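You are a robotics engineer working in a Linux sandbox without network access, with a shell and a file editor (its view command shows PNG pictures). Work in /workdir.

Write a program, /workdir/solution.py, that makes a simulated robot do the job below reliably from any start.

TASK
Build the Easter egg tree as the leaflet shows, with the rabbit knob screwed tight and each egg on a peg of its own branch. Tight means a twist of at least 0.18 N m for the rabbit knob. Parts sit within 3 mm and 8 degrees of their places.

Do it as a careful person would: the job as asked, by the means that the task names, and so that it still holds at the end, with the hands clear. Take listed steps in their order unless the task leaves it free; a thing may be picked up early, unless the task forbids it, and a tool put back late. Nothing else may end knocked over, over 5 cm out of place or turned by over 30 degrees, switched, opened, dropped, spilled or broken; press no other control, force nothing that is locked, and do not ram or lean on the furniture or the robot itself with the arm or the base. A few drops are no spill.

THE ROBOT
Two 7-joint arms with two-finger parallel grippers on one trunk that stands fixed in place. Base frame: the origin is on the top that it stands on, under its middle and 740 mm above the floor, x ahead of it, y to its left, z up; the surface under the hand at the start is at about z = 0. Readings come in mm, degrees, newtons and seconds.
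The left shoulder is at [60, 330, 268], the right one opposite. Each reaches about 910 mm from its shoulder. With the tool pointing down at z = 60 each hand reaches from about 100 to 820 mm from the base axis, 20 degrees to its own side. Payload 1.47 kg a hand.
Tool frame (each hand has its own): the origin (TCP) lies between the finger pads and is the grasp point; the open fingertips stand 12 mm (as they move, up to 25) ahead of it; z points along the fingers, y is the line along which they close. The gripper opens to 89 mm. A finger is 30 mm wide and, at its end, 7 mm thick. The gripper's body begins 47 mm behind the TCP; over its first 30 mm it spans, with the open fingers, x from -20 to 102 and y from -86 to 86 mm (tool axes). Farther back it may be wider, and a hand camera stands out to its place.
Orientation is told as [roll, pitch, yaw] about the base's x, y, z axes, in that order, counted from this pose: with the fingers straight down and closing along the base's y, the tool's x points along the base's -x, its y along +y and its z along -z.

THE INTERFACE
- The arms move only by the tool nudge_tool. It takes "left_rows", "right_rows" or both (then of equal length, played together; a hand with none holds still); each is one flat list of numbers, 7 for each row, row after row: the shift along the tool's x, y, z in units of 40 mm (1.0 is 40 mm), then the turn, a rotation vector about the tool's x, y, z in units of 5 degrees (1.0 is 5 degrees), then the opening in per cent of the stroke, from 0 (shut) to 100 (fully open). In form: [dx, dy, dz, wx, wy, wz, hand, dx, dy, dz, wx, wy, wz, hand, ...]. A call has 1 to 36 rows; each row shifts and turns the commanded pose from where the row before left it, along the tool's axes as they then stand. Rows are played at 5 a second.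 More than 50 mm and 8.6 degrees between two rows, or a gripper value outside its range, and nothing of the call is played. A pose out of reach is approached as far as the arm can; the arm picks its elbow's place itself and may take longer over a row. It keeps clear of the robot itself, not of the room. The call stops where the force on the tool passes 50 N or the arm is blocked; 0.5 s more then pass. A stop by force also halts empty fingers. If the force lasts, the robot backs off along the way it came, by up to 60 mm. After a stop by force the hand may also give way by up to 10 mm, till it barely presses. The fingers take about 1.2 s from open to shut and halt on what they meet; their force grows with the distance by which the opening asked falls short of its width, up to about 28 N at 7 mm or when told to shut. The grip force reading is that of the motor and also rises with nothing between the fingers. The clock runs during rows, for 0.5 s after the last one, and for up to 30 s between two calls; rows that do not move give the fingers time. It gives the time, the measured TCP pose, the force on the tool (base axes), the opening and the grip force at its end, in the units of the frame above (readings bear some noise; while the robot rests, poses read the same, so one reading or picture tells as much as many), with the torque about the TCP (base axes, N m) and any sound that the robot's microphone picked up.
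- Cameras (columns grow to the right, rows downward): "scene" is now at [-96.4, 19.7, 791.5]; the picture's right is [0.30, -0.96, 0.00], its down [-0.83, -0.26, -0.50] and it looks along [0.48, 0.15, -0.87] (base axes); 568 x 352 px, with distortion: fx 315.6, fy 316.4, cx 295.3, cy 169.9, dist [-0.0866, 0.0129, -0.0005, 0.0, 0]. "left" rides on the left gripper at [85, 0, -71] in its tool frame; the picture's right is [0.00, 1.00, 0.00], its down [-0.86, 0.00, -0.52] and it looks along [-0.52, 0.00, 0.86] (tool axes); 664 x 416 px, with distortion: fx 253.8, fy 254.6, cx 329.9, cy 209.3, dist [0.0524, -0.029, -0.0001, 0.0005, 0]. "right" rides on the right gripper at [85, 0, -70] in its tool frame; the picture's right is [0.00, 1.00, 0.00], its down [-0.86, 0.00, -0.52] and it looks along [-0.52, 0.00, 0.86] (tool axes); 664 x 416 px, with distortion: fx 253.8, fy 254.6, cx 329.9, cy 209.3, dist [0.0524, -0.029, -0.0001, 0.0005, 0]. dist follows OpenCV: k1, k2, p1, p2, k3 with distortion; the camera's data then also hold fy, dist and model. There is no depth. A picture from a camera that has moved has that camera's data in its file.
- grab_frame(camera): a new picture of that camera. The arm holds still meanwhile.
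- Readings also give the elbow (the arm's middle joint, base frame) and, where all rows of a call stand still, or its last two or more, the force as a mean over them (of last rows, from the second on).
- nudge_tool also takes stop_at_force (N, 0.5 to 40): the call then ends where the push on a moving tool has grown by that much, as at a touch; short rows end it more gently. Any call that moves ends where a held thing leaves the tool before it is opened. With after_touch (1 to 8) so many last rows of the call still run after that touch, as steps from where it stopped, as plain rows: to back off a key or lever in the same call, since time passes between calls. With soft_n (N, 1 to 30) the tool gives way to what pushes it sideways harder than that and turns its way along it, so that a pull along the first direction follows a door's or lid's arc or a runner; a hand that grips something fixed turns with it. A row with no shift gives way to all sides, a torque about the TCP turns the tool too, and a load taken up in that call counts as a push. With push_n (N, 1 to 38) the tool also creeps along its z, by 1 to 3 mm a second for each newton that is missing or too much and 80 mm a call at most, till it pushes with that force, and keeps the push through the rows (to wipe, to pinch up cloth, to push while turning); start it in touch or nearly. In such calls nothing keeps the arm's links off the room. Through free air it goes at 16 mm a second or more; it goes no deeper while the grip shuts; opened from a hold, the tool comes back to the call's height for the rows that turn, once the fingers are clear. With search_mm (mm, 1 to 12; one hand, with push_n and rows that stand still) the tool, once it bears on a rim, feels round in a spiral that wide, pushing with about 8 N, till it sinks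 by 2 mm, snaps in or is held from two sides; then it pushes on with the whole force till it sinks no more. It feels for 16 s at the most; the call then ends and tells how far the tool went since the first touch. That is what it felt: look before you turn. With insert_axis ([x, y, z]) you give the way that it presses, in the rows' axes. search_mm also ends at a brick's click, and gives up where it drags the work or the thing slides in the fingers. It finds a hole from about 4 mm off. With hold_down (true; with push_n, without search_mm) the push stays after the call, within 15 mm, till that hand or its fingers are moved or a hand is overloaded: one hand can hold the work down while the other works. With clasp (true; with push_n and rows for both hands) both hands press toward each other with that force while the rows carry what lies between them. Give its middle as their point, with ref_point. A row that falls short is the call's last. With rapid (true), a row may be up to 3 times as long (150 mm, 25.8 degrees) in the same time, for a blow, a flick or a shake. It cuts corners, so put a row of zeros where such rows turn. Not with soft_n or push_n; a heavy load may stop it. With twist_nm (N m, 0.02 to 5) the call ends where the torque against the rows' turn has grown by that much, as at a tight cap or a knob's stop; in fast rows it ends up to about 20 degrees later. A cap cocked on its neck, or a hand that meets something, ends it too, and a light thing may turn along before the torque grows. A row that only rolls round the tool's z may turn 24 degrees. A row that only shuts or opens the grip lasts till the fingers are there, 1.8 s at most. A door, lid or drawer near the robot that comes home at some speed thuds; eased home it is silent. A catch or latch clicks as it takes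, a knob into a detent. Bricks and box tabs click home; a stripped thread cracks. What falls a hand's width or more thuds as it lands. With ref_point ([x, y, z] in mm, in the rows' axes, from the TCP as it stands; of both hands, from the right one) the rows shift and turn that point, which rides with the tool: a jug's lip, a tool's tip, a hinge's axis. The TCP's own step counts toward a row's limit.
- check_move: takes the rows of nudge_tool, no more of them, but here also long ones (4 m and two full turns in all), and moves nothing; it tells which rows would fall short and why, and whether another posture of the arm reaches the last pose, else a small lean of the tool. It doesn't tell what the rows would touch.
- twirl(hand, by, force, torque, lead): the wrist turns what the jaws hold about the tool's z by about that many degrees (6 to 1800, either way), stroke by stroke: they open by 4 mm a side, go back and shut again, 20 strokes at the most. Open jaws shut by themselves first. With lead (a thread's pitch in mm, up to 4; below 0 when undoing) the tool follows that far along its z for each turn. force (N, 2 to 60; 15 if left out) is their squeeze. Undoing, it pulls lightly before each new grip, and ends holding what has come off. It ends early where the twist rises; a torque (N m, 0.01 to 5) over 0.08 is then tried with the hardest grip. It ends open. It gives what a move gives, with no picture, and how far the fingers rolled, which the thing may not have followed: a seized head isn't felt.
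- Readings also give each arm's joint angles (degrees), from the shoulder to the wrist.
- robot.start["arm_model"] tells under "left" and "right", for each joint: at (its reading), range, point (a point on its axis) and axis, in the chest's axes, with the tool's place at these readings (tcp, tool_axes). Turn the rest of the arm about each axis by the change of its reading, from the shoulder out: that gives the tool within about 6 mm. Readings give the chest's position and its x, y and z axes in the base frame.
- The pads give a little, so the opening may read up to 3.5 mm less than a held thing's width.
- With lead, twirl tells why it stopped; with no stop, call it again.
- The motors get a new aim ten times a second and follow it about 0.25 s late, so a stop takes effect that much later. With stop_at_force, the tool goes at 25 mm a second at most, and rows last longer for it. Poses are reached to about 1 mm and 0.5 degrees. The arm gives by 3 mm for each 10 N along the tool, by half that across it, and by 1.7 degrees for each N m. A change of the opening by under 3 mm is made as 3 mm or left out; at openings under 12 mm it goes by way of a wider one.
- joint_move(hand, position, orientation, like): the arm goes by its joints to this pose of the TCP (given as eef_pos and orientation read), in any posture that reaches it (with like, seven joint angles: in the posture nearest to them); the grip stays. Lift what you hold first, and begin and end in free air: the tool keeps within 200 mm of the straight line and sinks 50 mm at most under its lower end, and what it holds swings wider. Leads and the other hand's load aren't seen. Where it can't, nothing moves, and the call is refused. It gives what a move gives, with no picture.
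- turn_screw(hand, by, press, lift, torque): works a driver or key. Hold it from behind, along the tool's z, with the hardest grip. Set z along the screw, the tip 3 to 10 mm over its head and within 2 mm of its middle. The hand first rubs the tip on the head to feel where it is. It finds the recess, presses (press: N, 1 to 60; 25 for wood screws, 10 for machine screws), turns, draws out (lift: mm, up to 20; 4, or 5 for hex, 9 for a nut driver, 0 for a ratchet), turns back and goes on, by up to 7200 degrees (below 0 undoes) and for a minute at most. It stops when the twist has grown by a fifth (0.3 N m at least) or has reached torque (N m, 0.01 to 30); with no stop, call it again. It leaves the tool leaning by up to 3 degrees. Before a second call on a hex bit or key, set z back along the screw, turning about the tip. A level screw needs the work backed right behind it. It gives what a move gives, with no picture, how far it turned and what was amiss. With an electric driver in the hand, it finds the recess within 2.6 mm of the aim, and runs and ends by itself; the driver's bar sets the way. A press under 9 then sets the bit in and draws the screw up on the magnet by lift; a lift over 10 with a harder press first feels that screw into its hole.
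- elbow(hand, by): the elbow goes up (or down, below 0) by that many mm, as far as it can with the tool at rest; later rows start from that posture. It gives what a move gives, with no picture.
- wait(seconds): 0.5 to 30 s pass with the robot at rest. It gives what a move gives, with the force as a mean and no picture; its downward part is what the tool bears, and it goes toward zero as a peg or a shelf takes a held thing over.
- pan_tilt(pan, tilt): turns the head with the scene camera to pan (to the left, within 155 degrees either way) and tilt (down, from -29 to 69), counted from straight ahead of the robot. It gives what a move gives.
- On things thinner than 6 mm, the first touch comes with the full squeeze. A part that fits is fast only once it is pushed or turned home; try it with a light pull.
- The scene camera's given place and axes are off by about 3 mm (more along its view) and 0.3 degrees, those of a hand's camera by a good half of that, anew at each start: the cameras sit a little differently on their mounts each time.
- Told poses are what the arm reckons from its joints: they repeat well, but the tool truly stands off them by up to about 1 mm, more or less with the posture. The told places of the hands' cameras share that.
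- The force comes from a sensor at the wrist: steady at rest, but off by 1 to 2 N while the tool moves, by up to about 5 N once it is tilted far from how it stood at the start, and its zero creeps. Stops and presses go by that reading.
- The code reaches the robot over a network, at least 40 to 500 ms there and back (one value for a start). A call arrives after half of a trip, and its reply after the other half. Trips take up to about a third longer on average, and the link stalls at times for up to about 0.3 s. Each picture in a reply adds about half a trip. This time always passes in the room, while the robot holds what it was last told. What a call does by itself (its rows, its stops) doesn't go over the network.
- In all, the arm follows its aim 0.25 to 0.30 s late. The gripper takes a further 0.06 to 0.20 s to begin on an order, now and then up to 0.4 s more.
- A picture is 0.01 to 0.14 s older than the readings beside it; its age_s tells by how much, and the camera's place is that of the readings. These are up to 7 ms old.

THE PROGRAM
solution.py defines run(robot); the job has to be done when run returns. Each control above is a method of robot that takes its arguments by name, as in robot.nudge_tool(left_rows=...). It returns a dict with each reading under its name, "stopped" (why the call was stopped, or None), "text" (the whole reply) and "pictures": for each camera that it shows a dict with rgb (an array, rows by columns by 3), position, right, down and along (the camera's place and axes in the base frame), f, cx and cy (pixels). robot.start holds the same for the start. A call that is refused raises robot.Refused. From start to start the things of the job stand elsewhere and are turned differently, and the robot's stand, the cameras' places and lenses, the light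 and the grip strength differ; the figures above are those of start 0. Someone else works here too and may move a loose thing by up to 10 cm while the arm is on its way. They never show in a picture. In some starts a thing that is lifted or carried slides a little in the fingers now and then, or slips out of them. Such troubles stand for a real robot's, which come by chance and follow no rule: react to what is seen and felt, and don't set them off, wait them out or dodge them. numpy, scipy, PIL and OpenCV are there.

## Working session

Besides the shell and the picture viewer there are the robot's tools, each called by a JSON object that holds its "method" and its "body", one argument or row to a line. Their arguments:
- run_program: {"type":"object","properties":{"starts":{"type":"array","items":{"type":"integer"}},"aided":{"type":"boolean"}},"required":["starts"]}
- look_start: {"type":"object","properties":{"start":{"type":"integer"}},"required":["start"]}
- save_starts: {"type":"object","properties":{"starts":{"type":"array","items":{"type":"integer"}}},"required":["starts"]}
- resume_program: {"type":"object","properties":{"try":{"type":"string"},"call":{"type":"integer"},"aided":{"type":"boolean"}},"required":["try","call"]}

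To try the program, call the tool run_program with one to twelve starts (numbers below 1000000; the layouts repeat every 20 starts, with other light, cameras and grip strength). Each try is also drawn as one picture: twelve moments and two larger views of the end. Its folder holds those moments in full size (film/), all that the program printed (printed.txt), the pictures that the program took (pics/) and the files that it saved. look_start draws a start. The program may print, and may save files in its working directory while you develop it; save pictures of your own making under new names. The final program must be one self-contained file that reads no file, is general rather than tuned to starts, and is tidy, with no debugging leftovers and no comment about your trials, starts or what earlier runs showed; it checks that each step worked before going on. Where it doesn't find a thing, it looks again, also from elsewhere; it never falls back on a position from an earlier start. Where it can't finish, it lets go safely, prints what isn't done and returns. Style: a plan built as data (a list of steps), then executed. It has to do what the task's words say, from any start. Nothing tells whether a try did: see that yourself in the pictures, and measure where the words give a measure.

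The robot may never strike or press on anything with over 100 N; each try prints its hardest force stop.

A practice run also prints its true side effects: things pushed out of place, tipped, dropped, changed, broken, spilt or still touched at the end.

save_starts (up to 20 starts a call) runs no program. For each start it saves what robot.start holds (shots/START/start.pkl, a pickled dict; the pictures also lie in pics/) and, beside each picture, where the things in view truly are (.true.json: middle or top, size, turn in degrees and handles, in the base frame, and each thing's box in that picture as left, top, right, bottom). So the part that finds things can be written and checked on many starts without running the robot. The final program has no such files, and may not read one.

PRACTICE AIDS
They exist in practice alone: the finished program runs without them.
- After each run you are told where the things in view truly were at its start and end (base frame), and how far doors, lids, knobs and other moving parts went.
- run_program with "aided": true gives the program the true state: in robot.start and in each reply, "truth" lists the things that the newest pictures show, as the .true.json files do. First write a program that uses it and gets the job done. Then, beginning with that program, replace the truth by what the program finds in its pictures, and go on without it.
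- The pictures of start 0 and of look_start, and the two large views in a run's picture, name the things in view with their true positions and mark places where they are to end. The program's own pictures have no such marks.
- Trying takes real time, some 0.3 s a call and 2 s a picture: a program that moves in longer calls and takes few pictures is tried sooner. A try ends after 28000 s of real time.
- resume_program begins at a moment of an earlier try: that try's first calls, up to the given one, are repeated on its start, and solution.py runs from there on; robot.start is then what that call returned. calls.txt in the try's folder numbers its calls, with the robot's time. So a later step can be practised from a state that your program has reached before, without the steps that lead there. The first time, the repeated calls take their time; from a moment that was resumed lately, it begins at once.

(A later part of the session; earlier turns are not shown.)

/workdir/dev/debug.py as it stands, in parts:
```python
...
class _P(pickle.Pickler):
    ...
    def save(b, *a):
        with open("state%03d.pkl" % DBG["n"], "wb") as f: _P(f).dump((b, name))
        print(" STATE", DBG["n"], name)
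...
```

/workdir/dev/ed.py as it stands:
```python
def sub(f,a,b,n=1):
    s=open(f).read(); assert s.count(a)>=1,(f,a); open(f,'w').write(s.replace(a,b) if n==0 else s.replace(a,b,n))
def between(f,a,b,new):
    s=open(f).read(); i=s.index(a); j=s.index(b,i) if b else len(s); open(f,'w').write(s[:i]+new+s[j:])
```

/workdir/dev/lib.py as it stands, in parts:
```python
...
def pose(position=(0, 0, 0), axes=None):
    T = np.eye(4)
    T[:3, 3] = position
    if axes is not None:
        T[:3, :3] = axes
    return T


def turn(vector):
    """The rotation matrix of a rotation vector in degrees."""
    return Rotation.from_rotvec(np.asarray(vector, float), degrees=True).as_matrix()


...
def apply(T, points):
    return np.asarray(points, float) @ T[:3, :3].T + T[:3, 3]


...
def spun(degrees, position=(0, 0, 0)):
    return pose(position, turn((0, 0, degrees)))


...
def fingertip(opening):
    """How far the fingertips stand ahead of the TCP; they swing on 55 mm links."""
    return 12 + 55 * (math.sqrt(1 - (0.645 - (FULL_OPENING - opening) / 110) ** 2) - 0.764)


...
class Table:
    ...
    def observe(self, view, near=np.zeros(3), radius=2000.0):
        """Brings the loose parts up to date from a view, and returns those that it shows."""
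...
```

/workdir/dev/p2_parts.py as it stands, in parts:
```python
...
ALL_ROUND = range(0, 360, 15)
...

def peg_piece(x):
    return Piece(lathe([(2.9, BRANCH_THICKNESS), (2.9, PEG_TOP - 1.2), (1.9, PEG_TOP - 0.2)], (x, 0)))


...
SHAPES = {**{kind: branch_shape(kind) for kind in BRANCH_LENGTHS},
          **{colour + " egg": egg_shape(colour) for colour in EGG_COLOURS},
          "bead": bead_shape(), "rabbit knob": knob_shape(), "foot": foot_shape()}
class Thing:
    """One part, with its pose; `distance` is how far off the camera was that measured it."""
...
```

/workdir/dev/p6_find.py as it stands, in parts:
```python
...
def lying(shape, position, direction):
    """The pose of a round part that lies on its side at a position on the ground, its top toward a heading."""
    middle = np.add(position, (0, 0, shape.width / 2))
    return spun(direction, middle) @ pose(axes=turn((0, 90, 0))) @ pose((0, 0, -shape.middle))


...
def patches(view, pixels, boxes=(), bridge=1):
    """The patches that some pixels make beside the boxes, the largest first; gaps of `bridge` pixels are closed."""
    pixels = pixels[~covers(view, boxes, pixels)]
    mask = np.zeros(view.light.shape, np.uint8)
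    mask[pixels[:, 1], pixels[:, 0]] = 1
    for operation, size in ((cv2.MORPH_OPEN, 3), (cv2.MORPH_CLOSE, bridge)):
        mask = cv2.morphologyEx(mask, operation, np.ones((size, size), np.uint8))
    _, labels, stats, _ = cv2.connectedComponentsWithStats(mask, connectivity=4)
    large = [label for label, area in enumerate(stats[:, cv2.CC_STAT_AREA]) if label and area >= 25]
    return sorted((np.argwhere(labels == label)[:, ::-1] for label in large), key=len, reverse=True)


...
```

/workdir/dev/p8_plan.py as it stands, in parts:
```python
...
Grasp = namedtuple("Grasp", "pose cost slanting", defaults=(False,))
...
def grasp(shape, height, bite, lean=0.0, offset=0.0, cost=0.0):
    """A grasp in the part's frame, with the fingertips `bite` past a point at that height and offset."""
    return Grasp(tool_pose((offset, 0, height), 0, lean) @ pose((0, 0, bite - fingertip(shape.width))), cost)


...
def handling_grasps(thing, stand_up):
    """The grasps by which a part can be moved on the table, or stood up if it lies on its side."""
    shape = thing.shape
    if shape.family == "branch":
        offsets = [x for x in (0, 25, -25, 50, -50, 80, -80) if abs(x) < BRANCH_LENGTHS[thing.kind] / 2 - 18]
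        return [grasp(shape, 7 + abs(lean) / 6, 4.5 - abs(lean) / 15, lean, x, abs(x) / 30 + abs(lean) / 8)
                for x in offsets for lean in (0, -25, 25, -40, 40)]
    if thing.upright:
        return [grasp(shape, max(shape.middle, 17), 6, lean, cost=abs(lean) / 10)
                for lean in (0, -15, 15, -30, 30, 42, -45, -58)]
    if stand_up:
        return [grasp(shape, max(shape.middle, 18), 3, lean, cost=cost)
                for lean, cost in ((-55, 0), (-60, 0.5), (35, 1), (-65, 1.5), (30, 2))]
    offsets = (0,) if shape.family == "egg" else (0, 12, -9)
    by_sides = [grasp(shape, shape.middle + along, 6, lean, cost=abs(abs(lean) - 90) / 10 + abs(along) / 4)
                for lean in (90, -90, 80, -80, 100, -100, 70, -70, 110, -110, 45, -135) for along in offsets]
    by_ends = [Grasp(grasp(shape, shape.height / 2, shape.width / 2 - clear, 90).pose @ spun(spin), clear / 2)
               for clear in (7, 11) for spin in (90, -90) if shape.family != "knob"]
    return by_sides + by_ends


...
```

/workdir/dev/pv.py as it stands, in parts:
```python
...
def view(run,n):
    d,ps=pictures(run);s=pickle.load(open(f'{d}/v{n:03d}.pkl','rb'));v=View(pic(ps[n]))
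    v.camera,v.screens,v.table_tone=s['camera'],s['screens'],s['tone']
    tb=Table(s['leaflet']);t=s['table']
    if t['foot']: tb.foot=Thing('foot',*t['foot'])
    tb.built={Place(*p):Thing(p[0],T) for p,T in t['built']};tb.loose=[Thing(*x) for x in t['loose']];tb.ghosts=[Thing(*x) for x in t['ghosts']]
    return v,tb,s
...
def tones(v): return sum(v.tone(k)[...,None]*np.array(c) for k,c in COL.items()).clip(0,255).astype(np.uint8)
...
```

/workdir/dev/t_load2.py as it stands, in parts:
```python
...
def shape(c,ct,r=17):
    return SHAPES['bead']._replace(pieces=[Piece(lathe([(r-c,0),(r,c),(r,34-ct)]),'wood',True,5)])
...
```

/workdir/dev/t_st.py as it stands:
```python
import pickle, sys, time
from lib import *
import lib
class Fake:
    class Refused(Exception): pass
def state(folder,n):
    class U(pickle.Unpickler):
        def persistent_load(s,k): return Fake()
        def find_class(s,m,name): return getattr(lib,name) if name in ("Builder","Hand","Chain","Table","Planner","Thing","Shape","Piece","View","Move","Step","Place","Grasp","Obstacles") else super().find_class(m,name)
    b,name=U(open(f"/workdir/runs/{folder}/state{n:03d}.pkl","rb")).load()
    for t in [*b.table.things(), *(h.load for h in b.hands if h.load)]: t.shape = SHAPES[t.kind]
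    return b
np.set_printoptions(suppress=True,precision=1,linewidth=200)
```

```bash
cd /workdir/dev; for r in 96 143; do echo == $r; grep "seen\|TEST\|PICK\|picture\| L #\|n=2  p.*w=[345]" ../runs/040_start$r/log.txt | sed 's/; \(pink\|blue\|purple\|long\|short\|rabbit\)[^;]*//g; s/F=.*w=/w=/; s/q=.*//' | cut -c1-200; done
```

```text
== 96
   seen pink egg 229.8 -175.2; yellow egg 468.0 -291.4; bead 341.9 -285.0; bead 494.4 -358.8
   seen yellow egg 467.3 -293.9; bead 492.1 -360.6; bead 339.9 -286.6
   seen pink egg 256.1 -347.2; yellow egg 467.3 -293.9; yellow egg 466.8 -579.1; bead 200.4 -460.8; bead 339.9 -286.6; bead 492.1 -360.6
  #5 picture scene
   seen pink egg 230.2 -175.3; yellow egg 467.3 -293.9; yellow egg 466.8 -579.1; bead 339.9 -286.6; bead 492.1 -360.6; bead 456.3 -568.4 lying
TEST lay yellow egg True
 PICK #5 t=15 yellow egg [ 467. -294.   22.] left c=3.0 off=-15 lean=-45 roll=-64>-29 J3=0 aside=60 to [230.  25.  34.]
  #9 picture left
   seen blue egg 402.5 -396.8; yellow egg 467.8 -293.7; bead 340.6 -286.6; bead 492.8 -360.6
  #12 t=34 nudge l n=2  p=[475.2, -280.0, 37.2] o=[-0.2, 44.9, 60.0] w=37.6 
  #15 picture left
 L #15 load s=0.80 n=65 k=1 moved [-1.2 -0.   0.7 -0.   0.2 -0. ] err [-1.4 -0.5 -0.2] tilt 90 vs 89.6
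  #17 t=50 nudge l n=2  p=[230.3, 23.1, 33.7] o=[-0.2, -45.4, 89.6] w=53.5 
  #22 picture right
   seen pink egg 229.6 -178.3; yellow egg 230.0 40.3 lying; bead 492.8 -360.6; bead 200.4 -460.8; yellow egg 466.8 -579.1
TEST lay yellow egg True
 PICK #22 t=61 yellow egg [230.  40.  18.] right c=6.6 off=12 lean=45 roll=115>142 J3=0 aside=60 to [517.  27.  31.]
  #26 picture right
   seen yellow egg 231.9 35.7 lying
  #29 t=79 nudge r n=2  p=[232.3, 32.9, 30.8] o=[0.1, 0.1, -5.3] w=50.8 
  #32 picture right
 L #32 load s=0.43 n=106 k=245 moved [ 0.4  0.1 -0.4 -0.3 -0.2  0.3] err [ 2.4 -0.  -0.1] tilt 97 vs 89.9
  #39 picture scene
   seen pink egg 229.1 -179.7; yellow egg 514.3 31.1; yellow egg 466.8 -579.1; bead 340.6 -286.6; bead 492.8 -360.6
TEST truth [('yellow peg egg', [520.0, 26.0, 18.0], 99), ('rabbit knob', [651.0, -426.0, 15.0], 92)]
  #41 picture left
   seen pink egg 254.7 -350.3; yellow egg 520.2 31.4; bead 340.6 -286.6
TEST trouble StopIteration()
== 143
   seen pink egg 218.4 -149.6; yellow egg 368.5 -271.5; yellow egg 491.0 -55.3; bead 357.8 -369.0; bead 446.5 -316.1; bead 314.2 -86.4
   seen pink egg 433.7 -119.4; yellow egg 493.3 -56.8; bead 315.4 -87.3
   seen pink egg 433.3 -119.3; yellow egg 369.9 -273.5; yellow egg 492.8 -56.6; bead 315.0 -87.8; bead 358.4 -371.6; bead 447.7 -318.4
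  #6 picture scene
   seen pink egg 218.3 -149.6; yellow egg 369.9 -273.5; yellow egg 492.8 -56.6; bead 358.4 -371.6; bead 315.0 -87.8; bead 447.7 -318.4
TEST lay yellow egg True
 PICK #6 t=18 yellow egg [493. -57.  22.] right c=2.0 off=-15 lean=-45 roll=-64>-87 J3=-0 aside=60 to [512. -98.  34.]
  #10 picture right
   seen yellow egg 493.1 -56.0
  #13 t=34 nudge r n=2  p=[479.5, -48.5, 36.5] o=[0.2, 45.0, 150.2] w=37.5 
  #16 picture right
 L #16 load s=0.94 n=69 k=1 moved [-0.3 -0.3  0.4 -0.   0.1 -0. ] err [-0.6 -0.3  0.1] tilt 90 vs 89.7
  #18 t=46 nudge r n=2  p=[512.8, -98.4, 34.5] o=[-0.2, -45.2, 119.6] w=53.2 
  #22 picture right
   seen pink egg 433.5 -119.3; yellow egg 505.2 -85.3 lying; yellow egg 369.9 -273.5; bead 447.7 -318.4; bead 315.0 -87.8
TEST lay yellow egg True
 PICK #22 t=54 yellow egg [505. -85.  18.] left c=6.1 off=12 lean=45 roll=-107>-143 J3=-0 aside=60 to [517. -18.  31.]
  #27 picture left
   seen pink egg 433.7 -119.5
TEST trouble Trouble('the yellow egg is not where it was seen')
```

```bash
cd /workdir/dev; grep -v "lag\|seen" ../runs/040_start96/log.txt | cut -c1-175 | sed -n 1,60p; cat > /tmp/a.py <<'E'
from pv import *
rows=[]
for run,n in (('040_start96',41),('040_start143',27),('040_start143',22)):
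    v,tb,s=view(run,n);rows.append(np.hstack([(255*(v.rgb/255)**.8).astype(np.uint8),tones(v)]))
Image.fromarray(np.vstack(rows)).save('/workdir/pics/z.png')
E
PYTHONPATH=.:$PYTHONPATH timeout 100 python3 /tmp/a.py
```

```text
  #1 t=7 nudge l n=9  p=[459.5, -33.4, 360.2] o=[0.0, 0.0, 0.1] F=[0.1, 0.0, 0.1] M=[0.0, 0.01, 0.0] w=88.8 q=[35, 14, 9, 78, -2, 88, -136] 
  #2 t=11 joint l n=0  p=[274.7, 701.9, 389.7] o=[0.2, -0.1, -120.0] F=[0.1, 0.1, 0.0] M=[-0.01, 0.01, 0.0] w=88.8 q=[-59, -8, -1, 99, 0, 89, 0] 
  #3 t=14 joint r n=0  p=[275.1, -702.8, 389.9] o=[0.0, 0.2, 120.0] F=[0.4, -0.1, 0.5] M=[0.02, 0.06, -0.01] w=88.8 q=[-60, -8, 0, 99, 0, 89, 0] 
  #4 t=15 pan_t r n=0 {'pan': 0, 'tilt': 62} p=[275.0, -702.8, 389.7] o=[0.0, 0.2, 119.9] F=[0.1, 0.0, 0.3] M=[0.0, 0.02, -0.01] w=88.8 q=[-60, -8, 0, 100, 0, 89, 0] 
  #5 picture scene
TEST lay yellow egg True
 PICK #5 t=15 yellow egg [ 467. -294.   22.] left c=3.0 off=-15 lean=-45 roll=-64>-29 J3=0 aside=60 to [230.  25.  34.]
  #6 t=20 joint l n=0  p=[363.0, -116.9, 360.2] o=[0.2, 0.1, 59.8] F=[-0.1, 0.2, 0.0] M=[-0.03, 0.0, 0.0] w=88.8 q=[54, 14, 2, 78, 0, 88, -64] 
  #7 t=24 nudge l n=15  p=[476.8, -280.6, 102.8] o=[-0.2, 44.9, 60.0] F=[-0.7, -0.6, 0.5] M=[0.12, -0.1, 0.03] w=52.7 q=[36, 58, 16, 63, 37, 54, -97] 
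  #8 t=26 nudge l n=2  p=[476.8, -280.6, 102.8] o=[-0.2, 44.9, 60.0] F=[-0.7, -0.6, 0.5] M=[0.11, -0.09, 0.03] w=88.8 q=[36, 58, 16, 63, 37, 54, -97] 
  #9 picture left
  #10 t=29 nudge l n=4  p=[477.1, -280.6, 82.9] o=[-0.1, 44.9, 60.1] F=[-0.6, -0.6, 0.4] M=[0.1, -0.09, 0.03] w=52.7 q=[36, 60, 17, 63, 37, 53, -98] 
  #11 t=32 nudge l n=11 {'stop_at_force': 5} p=[475.2, -280.1, 37.3] o=[-0.2, 44.9, 60.0] F=[-0.6, -0.7, 0.5] M=[0.11, -0.09, 0.02] w=52.7 q=[37, 64, 16, 62, 39, 51, -102] 
  #12 t=34 nudge l n=2  p=[475.2, -280.0, 37.2] o=[-0.2, 44.9, 60.0] F=[-0.5, -0.8, 0.6] M=[0.12, -0.08, 0.01] w=37.6 q=[37, 64, 16, 62, 39, 51, -102] 
  #13 t=36 nudge l n=5  p=[475.0, -280.0, 103.5] o=[-0.2, 44.9, 60.0] F=[-0.7, -0.7, 0.3] M=[0.12, -0.1, 0.02] w=37.6 q=[36, 57, 16, 64, 38, 54, -97] 
  #14 t=44 nudge l n=36  p=[230.5, 25.9, 93.0] o=[-0.2, -44.9, 90.6] F=[1.2, -0.8, -0.7] M=[0.13, 0.13, 0.13] w=37.6 q=[41, 27, 32, 113, -24, 90, -4] 
  #15 picture left
 L #15 load s=0.80 n=65 k=1 moved [-1.2 -0.   0.7 -0.   0.2 -0. ] err [-1.4 -0.5 -0.2] tilt 90 vs 89.6
  #16 t=49 nudge l n=20 {'stop_at_force': 2.5} p=[230.3, 23.1, 33.7] o=[-0.2, -45.4, 89.6] F=[1.3, -0.7, 0.1] M=[0.15, 0.14, 0.14] w=37.6 q=[43, 35, 30, 113, -28, 85, 0] stopp
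  #17 t=50 nudge l n=2  p=[230.3, 23.1, 33.7] o=[-0.2, -45.4, 89.6] F=[1.2, -0.8, -0.7] M=[0.17, 0.14, 0.13] w=53.5 q=[43, 35, 30, 113, -28, 85, 0] 
  #18 t=52 nudge l n=5  p=[229.8, 24.0, 108.8] o=[-0.3, -45.3, 90.1] F=[1.2, -0.7, -0.7] M=[0.14, 0.13, 0.12] w=53.5 q=[41, 25, 33, 112, -23, 92, -4] 
  #19 t=55 nudge l n=12  p=[229.6, 24.6, 359.6] o=[0.0, -0.1, 90.1] F=[-0.1, -0.1, 0.0] M=[0.01, -0.01, 0.0] w=53.5 q=[32, -27, 22, 119, 10, 86, -39] 
  #20 t=58 joint l n=0  p=[274.3, 702.4, 390.3] o=[-0.1, 0.0, -120.0] F=[0.5, 0.4, -0.1] M=[-0.06, 0.08, -0.01] w=53.5 q=[-58, -8, -1, 99, 0, 89, 0] 
  #21 t=61 joint r n=0  p=[230.0, 62.0, 360.2] o=[-0.1, 0.0, -113.3] F=[0.7, 0.2, -0.2] M=[-0.02, 0.09, -0.01] w=88.8 q=[68, -10, -1, 106, 0, 84, 0] 
  #22 picture right
TEST lay yellow egg True
 PICK #22 t=61 yellow egg [230.  40.  18.] right c=6.6 off=12 lean=45 roll=115>142 J3=0 aside=60 to [517.  27.  31.]
  #23 t=66 joint r n=0  p=[229.8, 37.5, 360.2] o=[0.2, 0.1, 0.1] F=[0.2, 0.2, 0.0] M=[-0.04, 0.04, -0.01] w=88.8 q=[66, -14, -1, 110, 0, 84, -115] 
  #24 t=70 nudge r n=13  p=[230.2, 36.4, 97.8] o=[-0.3, 0.1, 0.0] F=[0.1, 0.0, 0.3] M=[0.0, 0.01, -0.01] w=64.9 q=[64, 0, 1, 141, 0, 40, -115] 
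  #25 t=71 nudge r n=2  p=[230.2, 36.4, 97.8] o=[-0.3, 0.1, 0.0] F=[0.0, 0.1, 0.2] M=[-0.02, 0.01, -0.01] w=88.8 q=[64, 0, 1, 141, 0, 40, -115] 
  #26 picture right
  #27 t=74 nudge r n=6  p=[231.8, 31.4, 77.3] o=[-0.4, 0.1, -5.3] F=[-0.1, 0.2, 0.3] M=[-0.03, -0.02, -0.01] w=64.9 q=[63, 2, 1, 142, 0, 36, -110] 
  #28 t=77 nudge r n=11 {'stop_at_force': 5} p=[232.3, 32.8, 30.5] o=[0.1, 0.1, -5.3] F=[0.1, 0.2, 0.0] M=[-0.02, 0.02, 0.0] w=64.9 q=[63, 10, 2, 143, 0, 27, -110] 
  #29 t=79 nudge r n=2  p=[232.3, 32.9, 30.8] o=[0.1, 0.1, -5.3] F=[0.1, -0.1, 0.5] M=[0.02, 0.02, -0.01] w=50.8 q=[63, 10, 2, 143, 0, 27, -110] 
  #30 t=81 nudge r n=5  p=[231.7, 32.5, 98.4] o=[-0.2, 0.0, -5.3] F=[0.2, -0.2, -0.4] M=[0.03, 0.04, -0.01] w=50.8 q=[62, -1, 3, 141, 0, 39, -110] 
  #31 t=85 nudge r n=15  p=[518.5, 26.0, 91.0] o=[-0.3, -15.1, 0.2] F=[-0.1, 0.2, 0.0] M=[-0.03, 0.0, -0.01] w=50.8 q=[48, 24, -9, 113, -12, 32, -130] 
  #32 picture right
 L #32 load s=0.43 n=106 k=245 moved [ 0.4  0.1 -0.4 -0.3 -0.2  0.3] err [ 2.4 -0.  -0.1] tilt 97 vs 89.9
  #33 t=94 nudge r n=20 {'stop_at_force': 2.5} p=[518.3, 27.1, 30.7] o=[-0.3, -15.1, 0.2] F=[0.1, 0.0, 0.9] M=[0.01, 0.03, -0.01] w=50.8 q=[49, 32, -10, 113, -12, 25, -129] st
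  #34 t=96 nudge r n=2  p=[518.3, 27.1, 30.7] o=[-0.3, -15.1, 0.2] F=[0.1, -0.1, 0.1] M=[0.01, 0.01, 0.0] w=65.1 q=[49, 32, -10, 113, -12, 25, -129] 
  #35 t=98 nudge r n=5  p=[518.3, 27.3, 106.0] o=[-0.3, -15.1, 0.2] F=[0.0, -0.3, 0.1] M=[0.05, 0.01, 0.01] w=65.1 q=[48, 23, -9, 112, -12, 34, -130] 
  #36 t=101 nudge r n=13  p=[486.7, 2.3, 359.6] o=[-0.1, -0.3, 0.2] F=[0.3, 0.1, 0.3] M=[-0.01, 0.04, -0.01] w=65.1 q=[41, 13, -4, 79, 1, 88, -143] 
  #37 t=105 joint r n=0  p=[275.2, -702.2, 390.0] o=[-0.1, 0.0, 120.1] F=[0.2, 0.0, 0.1] M=[0.01, 0.03, -0.01] w=65.1 q=[-59, -8, -1, 99, 0, 89, 0] 
  #38 t=106 pan_t r n=0 {'pan': 0, 'tilt': 62} p=[275.1, -702.1, 389.6] o=[-0.1, -0.1, 120.2] F=[0.2, 0.0, 0.2] M=[0.0, 0.03, -0.01] w=65.1 q=[-59, -8, -1, 99, 0, 89, 0] 
  #39 picture scene
TEST truth [('yellow peg egg', [520.0, 26.0, 18.0], 99), ('rabbit knob', [651.0, -426.0, 15.0], 92)]
  #40 t=110 joint l n=0  p=[511.1, 34.0, 360.1] o=[0.0, -0.1, 146.6] F=[0.0, 0.2, 0.2] M=[-0.03, 0.0, -0.01] w=53.5 q=[33, 14, 1, 78, 0, 88, 0] 
  #41 picture left
TEST trouble StopIteration()
```

View /workdir/pics/z.png

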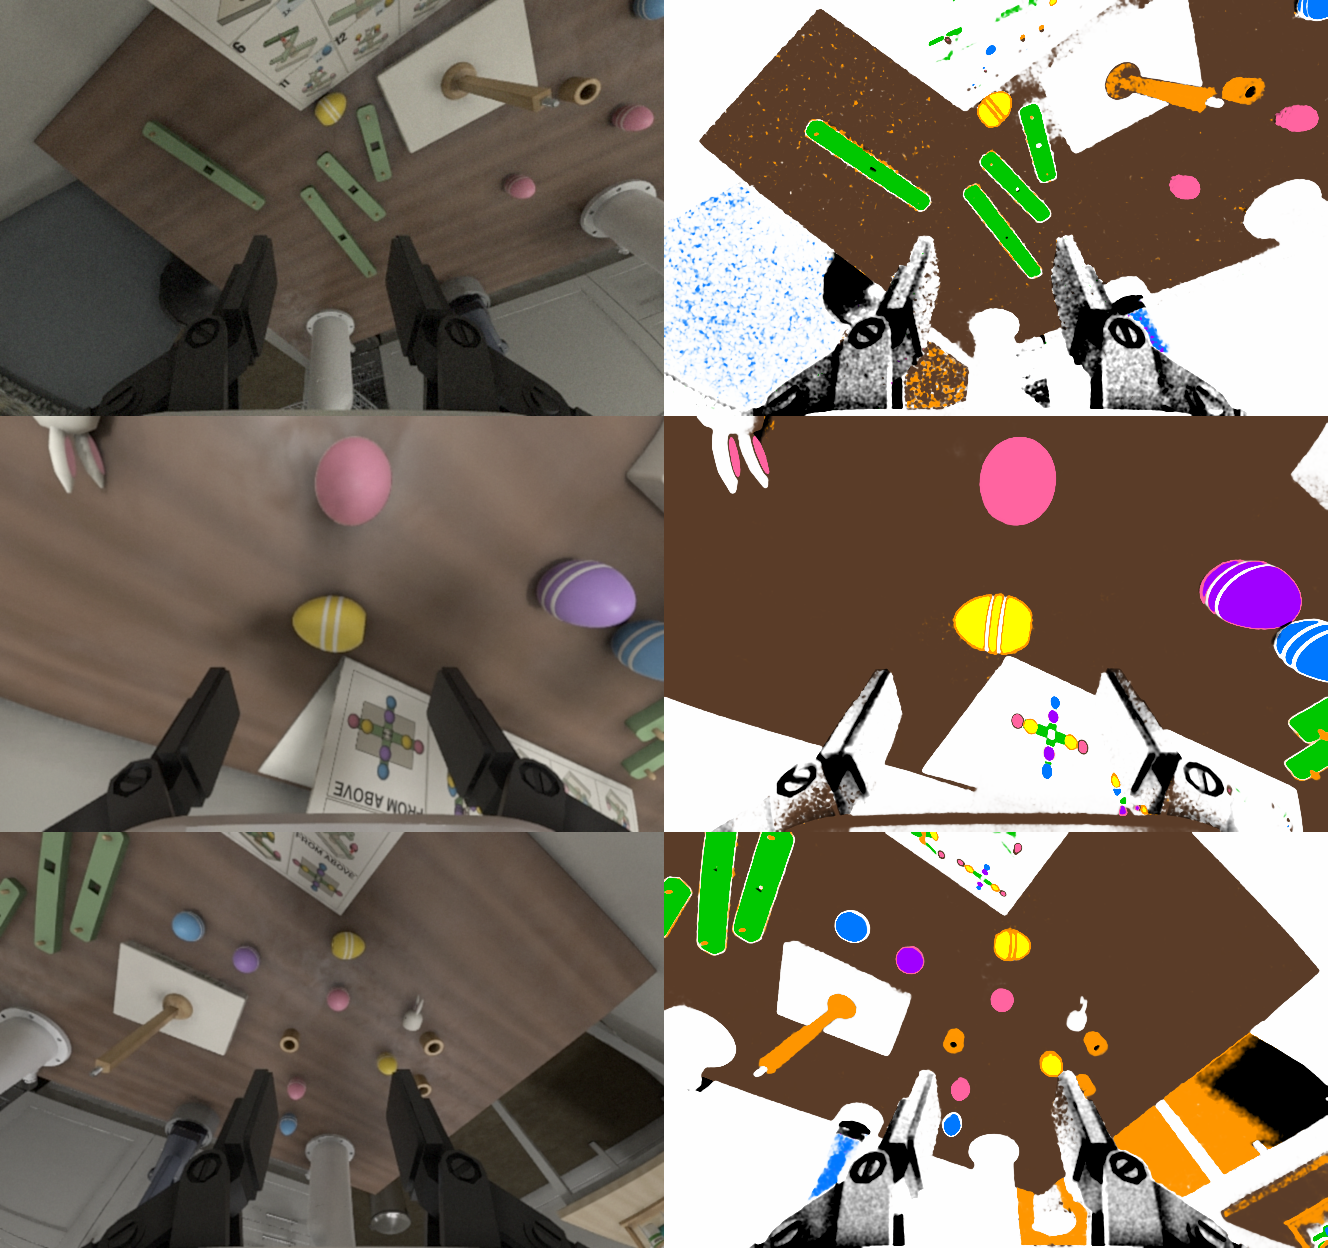

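```bash
cd /workdir/dev; cat p3_view.py | sed -n 95,263p; cat > /tmp/a.py <<'E'
from pv import *
import lib
_m=lib.measure
def m(thing,view,boxes,reach=10.):
    s=_m(thing,view,boxes,reach)
    if thing.kind=='yellow egg': print('   trial',thing.middle,thing.pose[:3,2],'->',s.thing.middle,s.thing.pose[:3,2],'sup %.2f col %.2f con %.2f share %.2f'%s[1:],round(s.thing.distance))
    return s
lib.measure=m
_i=lib.identify
def i(view,tone,pixels,*a):
    if tone=='yellow': print('patch',len(pixels),pixels.mean(0))
    r=_i(view,tone,pixels,*a)
    if tone=='yellow': print(' =>',r and (r.thing.middle,r.thing.upright))
    return r
lib.identify=i
for run,n in (('040_start96',41),('040_start143',27)):
    v,tb,s=view(run,n);print(run,[(t['centre'],t['yaw']) for t in s['truth'] if 'yellow' in t['name']]);tb.observe(v)
E
PYTHONPATH=.:$PYTHONPATH timeout 100 python3 /tmp/a.py
```

```text
def classify(chroma, light):
    """Soft maps of the colours. Each colour may be paler or deeper than its entry in TONES."""
    white = np.array(TONES["white"], np.float32)
    offset = (chroma - local_cast(chroma, light) - white).astype(np.float32)
    misses = {}
    for name, tone in TONES.items():
        axis = np.array(SHADED_WHITE if name == "white" else tone, np.float32) - white
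        share = np.clip(offset @ axis / (axis @ axis), *DEPTHS.get(name, (0.65, 1.8)))
        misses[name] = np.linalg.norm(offset - share[..., None] * axis, axis=-1)
    least = np.min(list(misses.values()), axis=0)
    odds = {name: np.exp((least - miss) / 0.012) for name, miss in misses.items()}
    scale = np.clip((light - 2.9) / 0.4, 0, 1) / sum(odds.values())
    return {name: (value * scale).astype(np.float32) for name, value in odds.items()}


def crosses(points, eye, boxes):
    """Whether the line from each point to the eye runs through any of the boxes."""
    frames = np.array([middle for middle, _ in boxes])
    halves = np.array([half for _, half in boxes])[:, None]
    start = (points - frames[:, None, :3, 3]) @ frames[:, :3, :3]
    way = (eye - frames[:, None, :3, 3]) @ frames[:, :3, :3] - start
    way = np.where(np.abs(way) < 1e-6, 1e-6, way)
    a, b = (-halves - start) / way, (halves - start) / way
    enter = np.maximum(np.minimum(a, b).max(-1), 0)
    leave = np.minimum(np.maximum(a, b).min(-1), 1)
    return ((leave - enter) * np.linalg.norm(way, axis=-1) > 0.5).any(0)


# ---------------------------------------------------------------- fitting a shape to its edges

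Match = namedtuple("Match", "points pixels normals weights reach")
# `support` is the share of the `count` visible outline points that lie on an edge.
Fit = namedtuple("Fit", "pose support count")


def outline(view, points):
    """Points some three pixels apart on the outline of a convex piece, with its outward normals."""
    local = view.local(points)
    ahead = local[:, 2] > 15
    if ahead.sum() < 3:
        return np.zeros((0, 3)), np.zeros((0, 2))
    points, local = points[ahead], local[ahead]
    hull = cv2.convexHull((1000 * local[:, :2] / local[:, 2:]).astype(np.float32), returnPoints=False).ravel()
    hull = np.r_[hull, hull[0]]
    run = np.r_[0, np.cumsum(np.linalg.norm(np.diff(unit(local[hull]), axis=0), axis=1))]
    marks = np.arange(0.5, max(8, run[-1] * view.focal[0] / 3), 1.0)
    marks *= run[-1] / (marks[-1] + 0.5)
    side = np.clip(np.searchsorted(run, marks) - 1, 0, len(hull) - 2)
    a, b = points[hull[side]], points[hull[side + 1]]
    on_line = a + (b - a) * ((marks - run[side]) / np.maximum(run[side + 1] - run[side], 1e-9))[:, None]
    along = unit(view.project(on_line + 0.01 * (b - a)) - view.project(on_line))
    return on_line, np.c_[along[:, 1], -along[:, 0]]


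def colour_edges(view, pixels, normals, image, reach, inward):
    """Along each normal, the place where the colour ends."""
    steps = np.arange(-min(reach, inward), reach + 0.1, 0.5)
    profile = view.sample(image, pixels[:, None] + steps[:, None] * normals[:, None]) - 0.5
    total = np.cumsum(profile, axis=1)
    best = total.argmax(1)
    inside = total.max(1) - np.minimum(total.min(1, where=np.arange(len(steps)) <= best[:, None], initial=0), 0)
    outside = total.max(1) - total[:, -1]
    clarity = np.maximum(np.minimum(inside, 2 * outside + 0.3), 0.3 * outside / len(steps))
    return steps[best] + 0.25, np.clip(clarity, 0, 1)


def sharp_edges(view, pixels, normals, reach, stripe=0.0):
    """Along each normal, the nearest strong change of colour, or the middle of a light stripe of that width."""
    span = max(1, round(2 * stripe))
    steps = np.arange(-reach - (span + 1) / 2, reach + (span + 1) / 2 + 0.1, 0.5)
    line = pixels[:, None] + steps[:, None] * normals[:, None]
    across = (normals[:, ::-1] * (1, -1))[:, None]
    profile = sum(view.sample(view.smooth, line + k * across, cv2.INTER_CUBIC) for k in (-1, 0, 1)) / 3
    if stripe:
        pale = gaussian_filter1d(profile.min(-1), span / 4, axis=1)
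        slope = pale[:, span:-span] - (pale[:, 2 * span:] + pale[:, :-2 * span]) / 2
    else:
        slope = np.linalg.norm(profile[:, 2:] - profile[:, :-2], axis=-1)
    before, here, after = slope[:, :-2], slope[:, 1:-1], slope[:, 2:]
    places = steps[span + 1:-span - 1]
    merit = np.where((here >= before) & (here > after), here, 0) * np.exp(-0.5 * (places / reach) ** 2)
    pick = np.arange(len(pixels)), merit.argmax(1)
    fine = 0.25 * (before[pick] - after[pick]) / np.minimum(before[pick] - 2 * here[pick] + after[pick], -1e-6)
    return places[pick[1]] + np.clip(fine, -0.25, 0.25), np.clip((merit[pick] - 3) / 12, 0, 1)


def visible_outline(view, T, piece, boxes):
    """The visible points of a piece's outline, their normals, and their share of the whole outline."""
    points, normals = outline(view, apply(T, piece.points))
    own, eye = apply(inverse(T), points), apply(inverse(T), view.eye)
    counts = (unit(own * (1, 1, 0)) * unit(eye - own)).sum(1) > 0.3 if piece.painted else own[:, 2] > piece.above
    shown = view.shows(points, boxes)
    keep = counts & shown
    return points[keep], normals[keep], shown.mean() if keep.any() else 0.0


def match_piece(view, T, piece, boxes, reach, by_colour):
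    """The edges within `reach` mm of a piece's outline."""
    points, normals, share = visible_outline(view, T, piece, boxes)
    if not share:
        return None
    pixels, scale = view.project(points), view.pixels_per_mm(points.mean(0))
    if piece.painted and scale < 1:
        return None
    reach = float(np.clip(round(2 * reach * scale) / 2, 1.5, 25))
    if by_colour:
        inward = max(2, piece.depth * scale)
        offsets, weights = colour_edges(view, pixels, normals, view.tone(piece.tone), reach, inward)
    else:
        offsets, weights = sharp_edges(view, pixels, normals, reach, 1.8 * scale * piece.painted)
    return Match(apply(inverse(T), points), pixels + offsets[:, None] * normals, normals, weights, reach)


def settle(view, T, start, matches, sigma, pivot):
    """Moves pose T onto the matched edges; sigma is how far it may stray from start (3 shifts, 3 turns)."""
    own, pixels, normals, weights = (np.concatenate([m[k] for m in matches]) for k in range(4))
    scale = np.concatenate([np.full(len(m.weights), max(0.35, m.reach / 4)) for m in matches])
    for _ in range(4):
        middle, points = apply(T, pivot), apply(T, own)
        local = view.local(points)
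        pull = normals * view.focal / local[:, 2:]
        pull = np.c_[pull, -(pull * local[:, :2]).sum(1) / local[:, 2]] @ view.camera[:3, :3].T
        rows = np.c_[pull, np.radians(np.cross(points - middle, pull))] * sigma
        misses = ((pixels - view.project(points)) * normals).sum(1)
        trust = weights / (1 + (misses / scale) ** 2) / (2 * scale) ** 2
        strayed = np.r_[middle - apply(start, pivot), turn_between(start, T)] / np.maximum(sigma, 1e-3)
        step = sigma * np.linalg.solve(rows.T @ (rows * trust[:, None]) + np.eye(6),
                                       rows.T @ (trust * misses) - strayed * (sigma > 0))
        T = pose(middle + step[:3], turn(step[3:])) @ pose(-middle) @ T
    return Fit(T, float(np.mean((weights > 0.15) & (np.abs(misses) < 0.9))), len(misses))


def fit(view, T, shape, sigma, other_boxes=(), reach=2.5):
    """The pose within about `reach` mm of T at which the shape's outlines lie on the edges in the view."""
    result = Fit(T, 0.0, 0)
    stages = [(r, True) for r in (20, 10, 4) if r <= reach] + [(2.5, False), (1.2, False), (0.6, False)]
    own_boxes = [] if shape.spins is ALL_ROUND else [(middle, half - 0.8) for middle, half in shape.boxes]
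    for stage, by_colour in stages:
        boxes = [*other_boxes, *moved_boxes(result.pose, own_boxes)]
        matches = [match_piece(view, result.pose, piece, boxes, stage, by_colour)
                   for piece in shape.pieces if (piece.tone if by_colour else piece.sharp)]
        matches = [m for m in matches if m is not None]
        if matches:
            result = settle(view, result.pose, T, matches, np.asarray(sigma, float), (0, 0, shape.middle))
    return result


def best_fit(fits, least=0.55):
    """The best of some fits, which are made one by one, the likeliest first; None if none is good."""
    best = None
    for found in fits:
        if found.count >= 25 and found.support > (best.support + 0.03 if best else least):
            best = found
            if best.support > 0.77:
                break
    return best


def colour_match(view, T, shape, other_boxes=()):
    """How much of its colour lies just inside a shape's outline, how much more than outside, and the share in view."""
    points, normals, share = visible_outline(view, T, shape.pieces[0], other_boxes)
    if not share:
        return 0.0, 0.0, 0.0
    pixels, step = view.project(points), normals * (1.2 + 2.5 * view.pixels_per_mm(points.mean(0)))
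    inside, outside = (float(view.sample(view.tone(shape.tone), pixels + k * step).mean()) for k in (-1, 1))
    return inside, inside - outside, share


040_start96 [([520.0, 26.0, 18.0], -139.0), ([467.0, -581.0, 25.0], 42.0)]
patch 305 [336.9 101.9]
   trial [514.3  31.1  22. ] [0. 0. 1.] -> [520.2  31.4  22. ] [0. 0. 1.] sup 0.88 col 0.87 con 0.77 share 1.00 401
   trial [523.5  13.4  22. ] [0. 0. 1.] -> [523.4  21.1  22. ] [0. 0. 1.] sup 0.50 col 0.73 con 0.29 share 1.00 396
   trial [523.5  13.4  19. ] [-1.  -0.2  0. ] -> [531.7  16.7  19. ] [-1.   0.1  0. ] sup 0.69 col 0.58 con 0.24 share 0.72 402
   trial [523.5  13.4  19. ] [1.  0.2 0. ] -> [516.1  17.4  19. ] [1.  0.2 0. ] sup 0.44 col 0.51 con 0.22 share 1.00 402
   trial [523.5  13.4  19. ] [ 0.2 -1.   0. ] -> [523.5  21.5  19. ] [ 0.5 -0.9  0. ] sup 0.62 col 0.45 con 0.45 share 1.00 402
   trial [523.5  13.4  19. ] [-0.2  1.   0. ] -> [526.1  15.1  19. ] [-0.4  0.9  0. ] sup 0.31 col 0.63 con 0.21 share 0.97 402
 => (array([520.2,  31.4,  22. ]), np.True_)
patch 264 [323.4 115.4]
   trial [514.3  31.1  22. ] [0. 0. 1.] -> [520.6  30.8  22. ] [0. 0. 1.] sup 0.80 col 1.00 con 0.75 share 0.44 401
 => None
patch 97 [341.4  99.5]
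 => None
   trial [ 466.8 -579.1   22. ] [0. 0. 1.] -> [ 466.8 -579.1   22. ] [0. 0. 1.] sup 0.00 col 0.00 con 0.00 share 0.00 1167
040_start143 [([370.0, -273.0, 25.0], 175.0), ([513.0, -88.0, 18.0], 25.0)]
patch 548 [330.6 207.1]
   trial [505.2 -85.3  18.4] [ 0.5 -0.9 -0. ] -> [511.7 -86.7  18.4] [ 0.5 -0.9 -0. ] sup 0.43 col 0.87 con 0.87 share 1.00 179
   trial [510.1 -87.7  22. ] [0. 0. 1.] -> [505.8 -85.5  22. ] [0. 0. 1.] sup 0.27 col 0.86 con 0.54 share 1.00 175
   trial [510.1 -87.7  19. ] [-0.4  0.9  0. ] -> [511.1 -85.5  19. ] [-0.3  1.   0. ] sup 0.18 col 0.75 con 0.75 share 1.00 181
   trial [510.1 -87.7  19. ] [ 0.4 -0.9  0. ] -> [511.5 -84.2  19. ] [ 0.2 -1.   0. ] sup 0.38 col 0.84 con 0.78 share 1.00 181
   trial [510.1 -87.7  19. ] [-0.9 -0.4  0. ] -> [515.3 -85.7  19. ] [-1.  -0.3  0. ] sup 0.36 col 0.81 con 0.27 share 1.00 181
   trial [510.1 -87.7  19. ] [0.9 0.4 0. ] -> [517.  -84.9  19. ] [1.  0.3 0. ] sup 0.28 col 0.50 con 0.28 share 1.00 181
 => None
   trial [505.2 -85.3  18.4] [ 0.5 -0.9 -0. ] -> [511.7 -86.7  18.4] [ 0.5 -0.9 -0. ] sup 0.43 col 0.87 con 0.87 share 1.00 179
   trial [ 369.9 -273.5   22. ] [0. 0. 1.] -> [ 369.9 -273.5   22. ] [0. 0. 1.] sup 0.00 col 0.00 con 0.00 share 0.00 270
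```

```bash
cd /workdir/dev; cat > /tmp/e.py <<'E'
from ed import *
sub('p6_find.py','''    return spun(direction, middle) @ pose(axes=turn((0, 90, 0))) @ pose((0, 0, -shape.middle))''','''    return spun(direction, middle) @ pose(axes=turn((0, lying_tilt(shape), 0))) @ pose((0, 0, -shape.middle))''')
sub('p2_parts.py','''def peg_piece(x):''','''def lying_tilt(shape):
    """How far from upright a round part comes to rest when it falls over; an egg lies with its tip down."""
    return 99 if shape.family == "egg" else 90


def peg_piece(x):''')
sub('p8_plan.py','''    by_ends = [Grasp(grasp(shape, shape.height / 2, shape.width / 2 - clear, 90).pose @ spun(spin), clear / 2)
               for clear in (7, 11) for spin in (90, -90) if shape.family != "knob"]
    return by_sides + by_ends
''','''    from_above = [grasp(shape, shape.height / 2, shape.width / 2 - clear, lying_tilt(shape), cost=clear / 2)
                  for clear in (8, 12) if shape.family != "knob"]
    by_ends = [hold._replace(pose=hold.pose @ spun(spin)) for hold in from_above for spin in (90, -90)]
    return by_sides + by_ends
''')
sub('p6_find.py','''((cv2.MORPH_OPEN, 3), (cv2.MORPH_CLOSE, bridge))''','''((cv2.MORPH_CLOSE, bridge), (cv2.MORPH_OPEN, 3))''')
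E
PYTHONPATH=.:$PYTHONPATH python3 /tmp/e.py; sh build.sh; PYTHONPATH=.:$PYTHONPATH timeout 100 python3 /tmp/a.py; cat > /tmp/b.py <<'E'
from t_st import *
s=SHAPES['yellow egg'];t=Thing('yellow egg',lying(s,(0,0,0),0))
for g in handling_grasps(t,False)[-4:]:
    for spin in ALL_ROUND:
        T=t.pose@spun(spin)@g.pose
        if T[2,2]<-.8: print(spin,T[:3,2]*100,T[:3,1]*100,apply(T,(0,0,fingertip(50))))
E
PYTHONPATH=.:$PYTHONPATH timeout 100 python3 /tmp/b.py; cat t_reg.py
```

```text
040_start96 [([520.0, 26.0, 18.0], -139.0), ([467.0, -581.0, 25.0], 42.0)]
patch 362 [330.7 108.4]
   trial [514.3  31.1  22. ] [0. 0. 1.] -> [520.2  31.4  22. ] [0. 0. 1.] sup 0.88 col 0.87 con 0.77 share 1.00 401
 => (array([520.2,  31.4,  22. ]), np.True_)
patch 97 [341.4  99.5]
 => None
   trial [ 466.8 -579.1   22. ] [0. 0. 1.] -> [ 466.8 -579.1   22. ] [0. 0. 1.] sup 0.00 col 0.00 con 0.00 share 0.00 1167
040_start143 [([370.0, -273.0, 25.0], 175.0), ([513.0, -88.0, 18.0], 25.0)]
patch 548 [330.6 207.1]
   trial [505.2 -85.3  18.4] [ 0.5 -0.9 -0. ] -> [511.7 -86.7  18.4] [ 0.5 -0.9 -0. ] sup 0.43 col 0.87 con 0.87 share 1.00 179
   trial [510.1 -87.7  22. ] [0. 0. 1.] -> [505.8 -85.5  22. ] [0. 0. 1.] sup 0.27 col 0.86 con 0.54 share 1.00 175
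   trial [510.1 -87.7  19. ] [-0.4  0.9 -0.2] -> [510.4 -83.4  19. ] [-0.3  0.9 -0.2] sup 0.41 col 0.63 con 0.63 share 1.00 181
   trial [510.1 -87.7  19. ] [ 0.4 -0.9 -0.2] -> [511.5 -86.1  19. ] [ 0.4 -0.9 -0.2] sup 1.00 col 0.87 con 0.87 share 1.00 181
 => (array([511.5, -86.1,  19. ]), np.False_)
   trial [ 369.9 -273.5   22. ] [0. 0. 1.] -> [ 369.9 -273.5   22. ] [0. 0. 1.] sup 0.00 col 0.00 con 0.00 share 0.00 270
150 [  2.1 -49.4 -86.9] [99.7  7.8 -2.1] [ 3.2 -4.7 10.2]
165 [  0.5 -25.6 -96.7] [99.9  4.  -0.5] [ 3.  -2.4  9.3]
180 [  -0.   -0. -100.] [100.   0.   0.] [ 3. -0.  9.]
195 [  0.5  25.6 -96.7] [99.9 -4.  -0.5] [3.  2.4 9.3]
210 [  2.1  49.4 -86.9] [99.7 -7.8 -2.1] [ 3.2  4.7 10.2]
150 [  2.1 -49.4 -86.9] [-99.7  -7.8   2.1] [ 3.2 -4.7 10.2]
165 [  0.5 -25.6 -96.7] [-99.9  -4.    0.5] [ 3.  -2.4  9.3]
180 [  -0.   -0. -100.] [-100.    0.   -0.] [ 3. -0.  9.]
195 [  0.5  25.6 -96.7] [-99.9   4.    0.5] [3.  2.4 9.3]
210 [  2.1  49.4 -86.9] [-99.7   7.8   2.1] [ 3.2  4.7 10.2]
150 [  2.1 -49.4 -86.9] [99.7  7.8 -2.1] [ 3.1 -2.7 13.7]
165 [  0.5 -25.6 -96.7] [99.9  4.  -0.5] [ 3.  -1.4 13.2]
180 [  -0.   -0. -100.] [100.   0.   0.] [ 3. -0. 13.]
195 [  0.5  25.6 -96.7] [99.9 -4.  -0.5] [ 3.   1.4 13.2]
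210 [  2.1  49.4 -86.9] [99.7 -7.8 -2.1] [ 3.1  2.7 13.7]
150 [  2.1 -49.4 -86.9] [-99.7  -7.8   2.1] [ 3.1 -2.7 13.7]
165 [  0.5 -25.6 -96.7] [-99.9  -4.    0.5] [ 3.  -1.4 13.2]
180 [  -0.   -0. -100.] [-100.    0.   -0.] [ 3. -0. 13.]
195 [  0.5  25.6 -96.7] [-99.9   4.    0.5] [ 3.   1.4 13.2]
210 [  2.1  49.4 -86.9] [-99.7   7.8   2.1] [ 3.1  2.7 13.7]
"""python3 t_reg.py pattern tones out: sightings in all saved views against what was known"""
from t_slide import *
import multiprocessing as mp
def table_of(d):
    tb=Table(d['leaflet'])
    for i,(k,T,l) in enumerate(d['things']):
        if k=='foot': tb.foot=Thing(k,T,300)
        elif l: tb.loose.append(Thing(k,T,300))
        else: tb.built[i]=Thing(k,T)
    return tb
NAME={'egg tree foot':'foot','wooden bead':'bead'}
kind_of=lambda n:NAME.get(n,n.replace(' peg',''))
def one(f):
    run=f.rsplit('/',1)[0];n=int(f.split('/')[-1][1:4]);v,d=vload(run,n)
    if d['load'] or not any(l for k,T,l in d['things']): return []
    tb=table_of(d);out=[];tag=f'{run[-11:]}:{n} {d["side"][0]}'
    v.screens=v.screens+[b for y in (330,-330) for b in moved_boxes(pose((60,y,0)),BASE_BOXES)]
    col=tb.open_ground(v);f0=tb.foot and tb.foot.pose.copy()
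    if tb.foot:
        tb.observe_foot(v,col)
        if separation(f0,tb.foot.pose)>4: out.append((tag,'foot',f'MOVED {separation(f0,tb.foot.pose):.0f}',0))
    found=tb.sightings(v,col,np.zeros(3),2000)
    truth=[t for t in d['truth'] if t['centre'][2]<35]
    for x in found:
        if x.kind=='foot' or tb.impossible(x): continue
        c=[t for t in truth if kind_of(t['name'])==x.kind and np.linalg.norm(x.middle[:2]-t['centre'][:2])<30]
        k=[o for o in tb.loose if o.kind==x.kind and np.linalg.norm(x.middle-o.middle)<30]
        if c:
            up=c[0]['tilt']<20;e=np.linalg.norm(apply(x.pose,(0,0,x.shape.height/2))[:2]-c[0]['centre'][:2])
            out.append((tag,x.kind,'ok' if up==x.upright and e<4+x.distance/80 else f'WRONG up={x.upright} e={e:.0f}',round(x.distance)))
        elif k: out.append((tag,x.kind,'ok' if k[0].upright==x.upright else f'DIFFERS up={x.upright}',round(x.distance)))
        else: out.append((tag,x.kind,f'EXTRA {x.middle.round()} up={x.upright}',round(x.distance)))
    for o in tb.loose:
        dist=np.sum((v.eye-o.middle)**2)/v.eye[2]
        if not any(x.kind==o.kind and np.linalg.norm(x.middle-o.middle)<30 for x in found) and v.shows(corners(o.boxes).reshape(-1,3),tb.boxes(but=o)).mean()>.9:
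            out.append((tag,o.kind,'MISS' if dist>400 else 'NEARMISS',round(dist)))
    return out
if __name__=='__main__':
    fs=sorted(f for p in sys.argv[1].split(',') for f in glob.glob(f'/workdir/runs/{p}*/v*.pkl'))
    with mp.Pool(2) as p: R=[r for rs in p.map(one,fs,8) for r in rs]
    open(sys.argv[2],'w').write('\n'.join(' '.join(map(str,r)) for r in R)+'\n')
    print(len(fs),sorted(Counter((r[1].split()[-1],r[2].split()[0]) for r in R).items()))
```

```bash
cd /workdir/dev; export OMP_NUM_THREADS=1 OPENBLAS_NUM_THREADS=1; timeout 500 python3 t_reg.py 020,021 reg7.txt; python3 - <<'E'
from collections import Counter
for f in ('reg6.txt','reg7.txt'):
    R=[l.split() for l in open(f) if l.strip()]
    print(f,sorted(Counter(w for r in R if 'egg' in r for w in r if w in('ok','WRONG','DIFFERS','EXTRA','MISS','NEARMISS')).items()))
a,b=(set(l for l in open(f) if ' ok ' not in l and ' MISS ' not in l) for f in ('reg6.txt','reg7.txt'))
print('gone');print(''.join(sorted(a-b)[:30]));print('new');print(''.join(sorted(b-a)[:30]))
E
```

```text
417 [(('bead', 'MISS'), 1), (('bead', 'ok'), 176), (('branch', 'MISS'), 5), (('branch', 'NEARMISS'), 1), (('branch', 'ok'), 181), (('egg', 'EXTRA'), 1), (('egg', 'MISS'), 7), (('egg', 'WRONG'), 1), (('egg', 'ok'), 788), (('foot', 'MOVED'), 3), (('knob', 'EXTRA'), 3), (('knob', 'MISS'), 2), (('knob', 'NEARMISS'), 3), (('knob', 'ok'), 94)]
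reg6.txt [('EXTRA', 1), ('MISS', 7), ('WRONG', 1), ('ok', 788)]
reg7.txt [('EXTRA', 1), ('MISS', 7), ('WRONG', 1), ('ok', 788)]
gone
021_start31:147 l yellow egg WRONG up=True e=21 718

new
021_start31:147 l yellow egg WRONG up=True e=21 719
```

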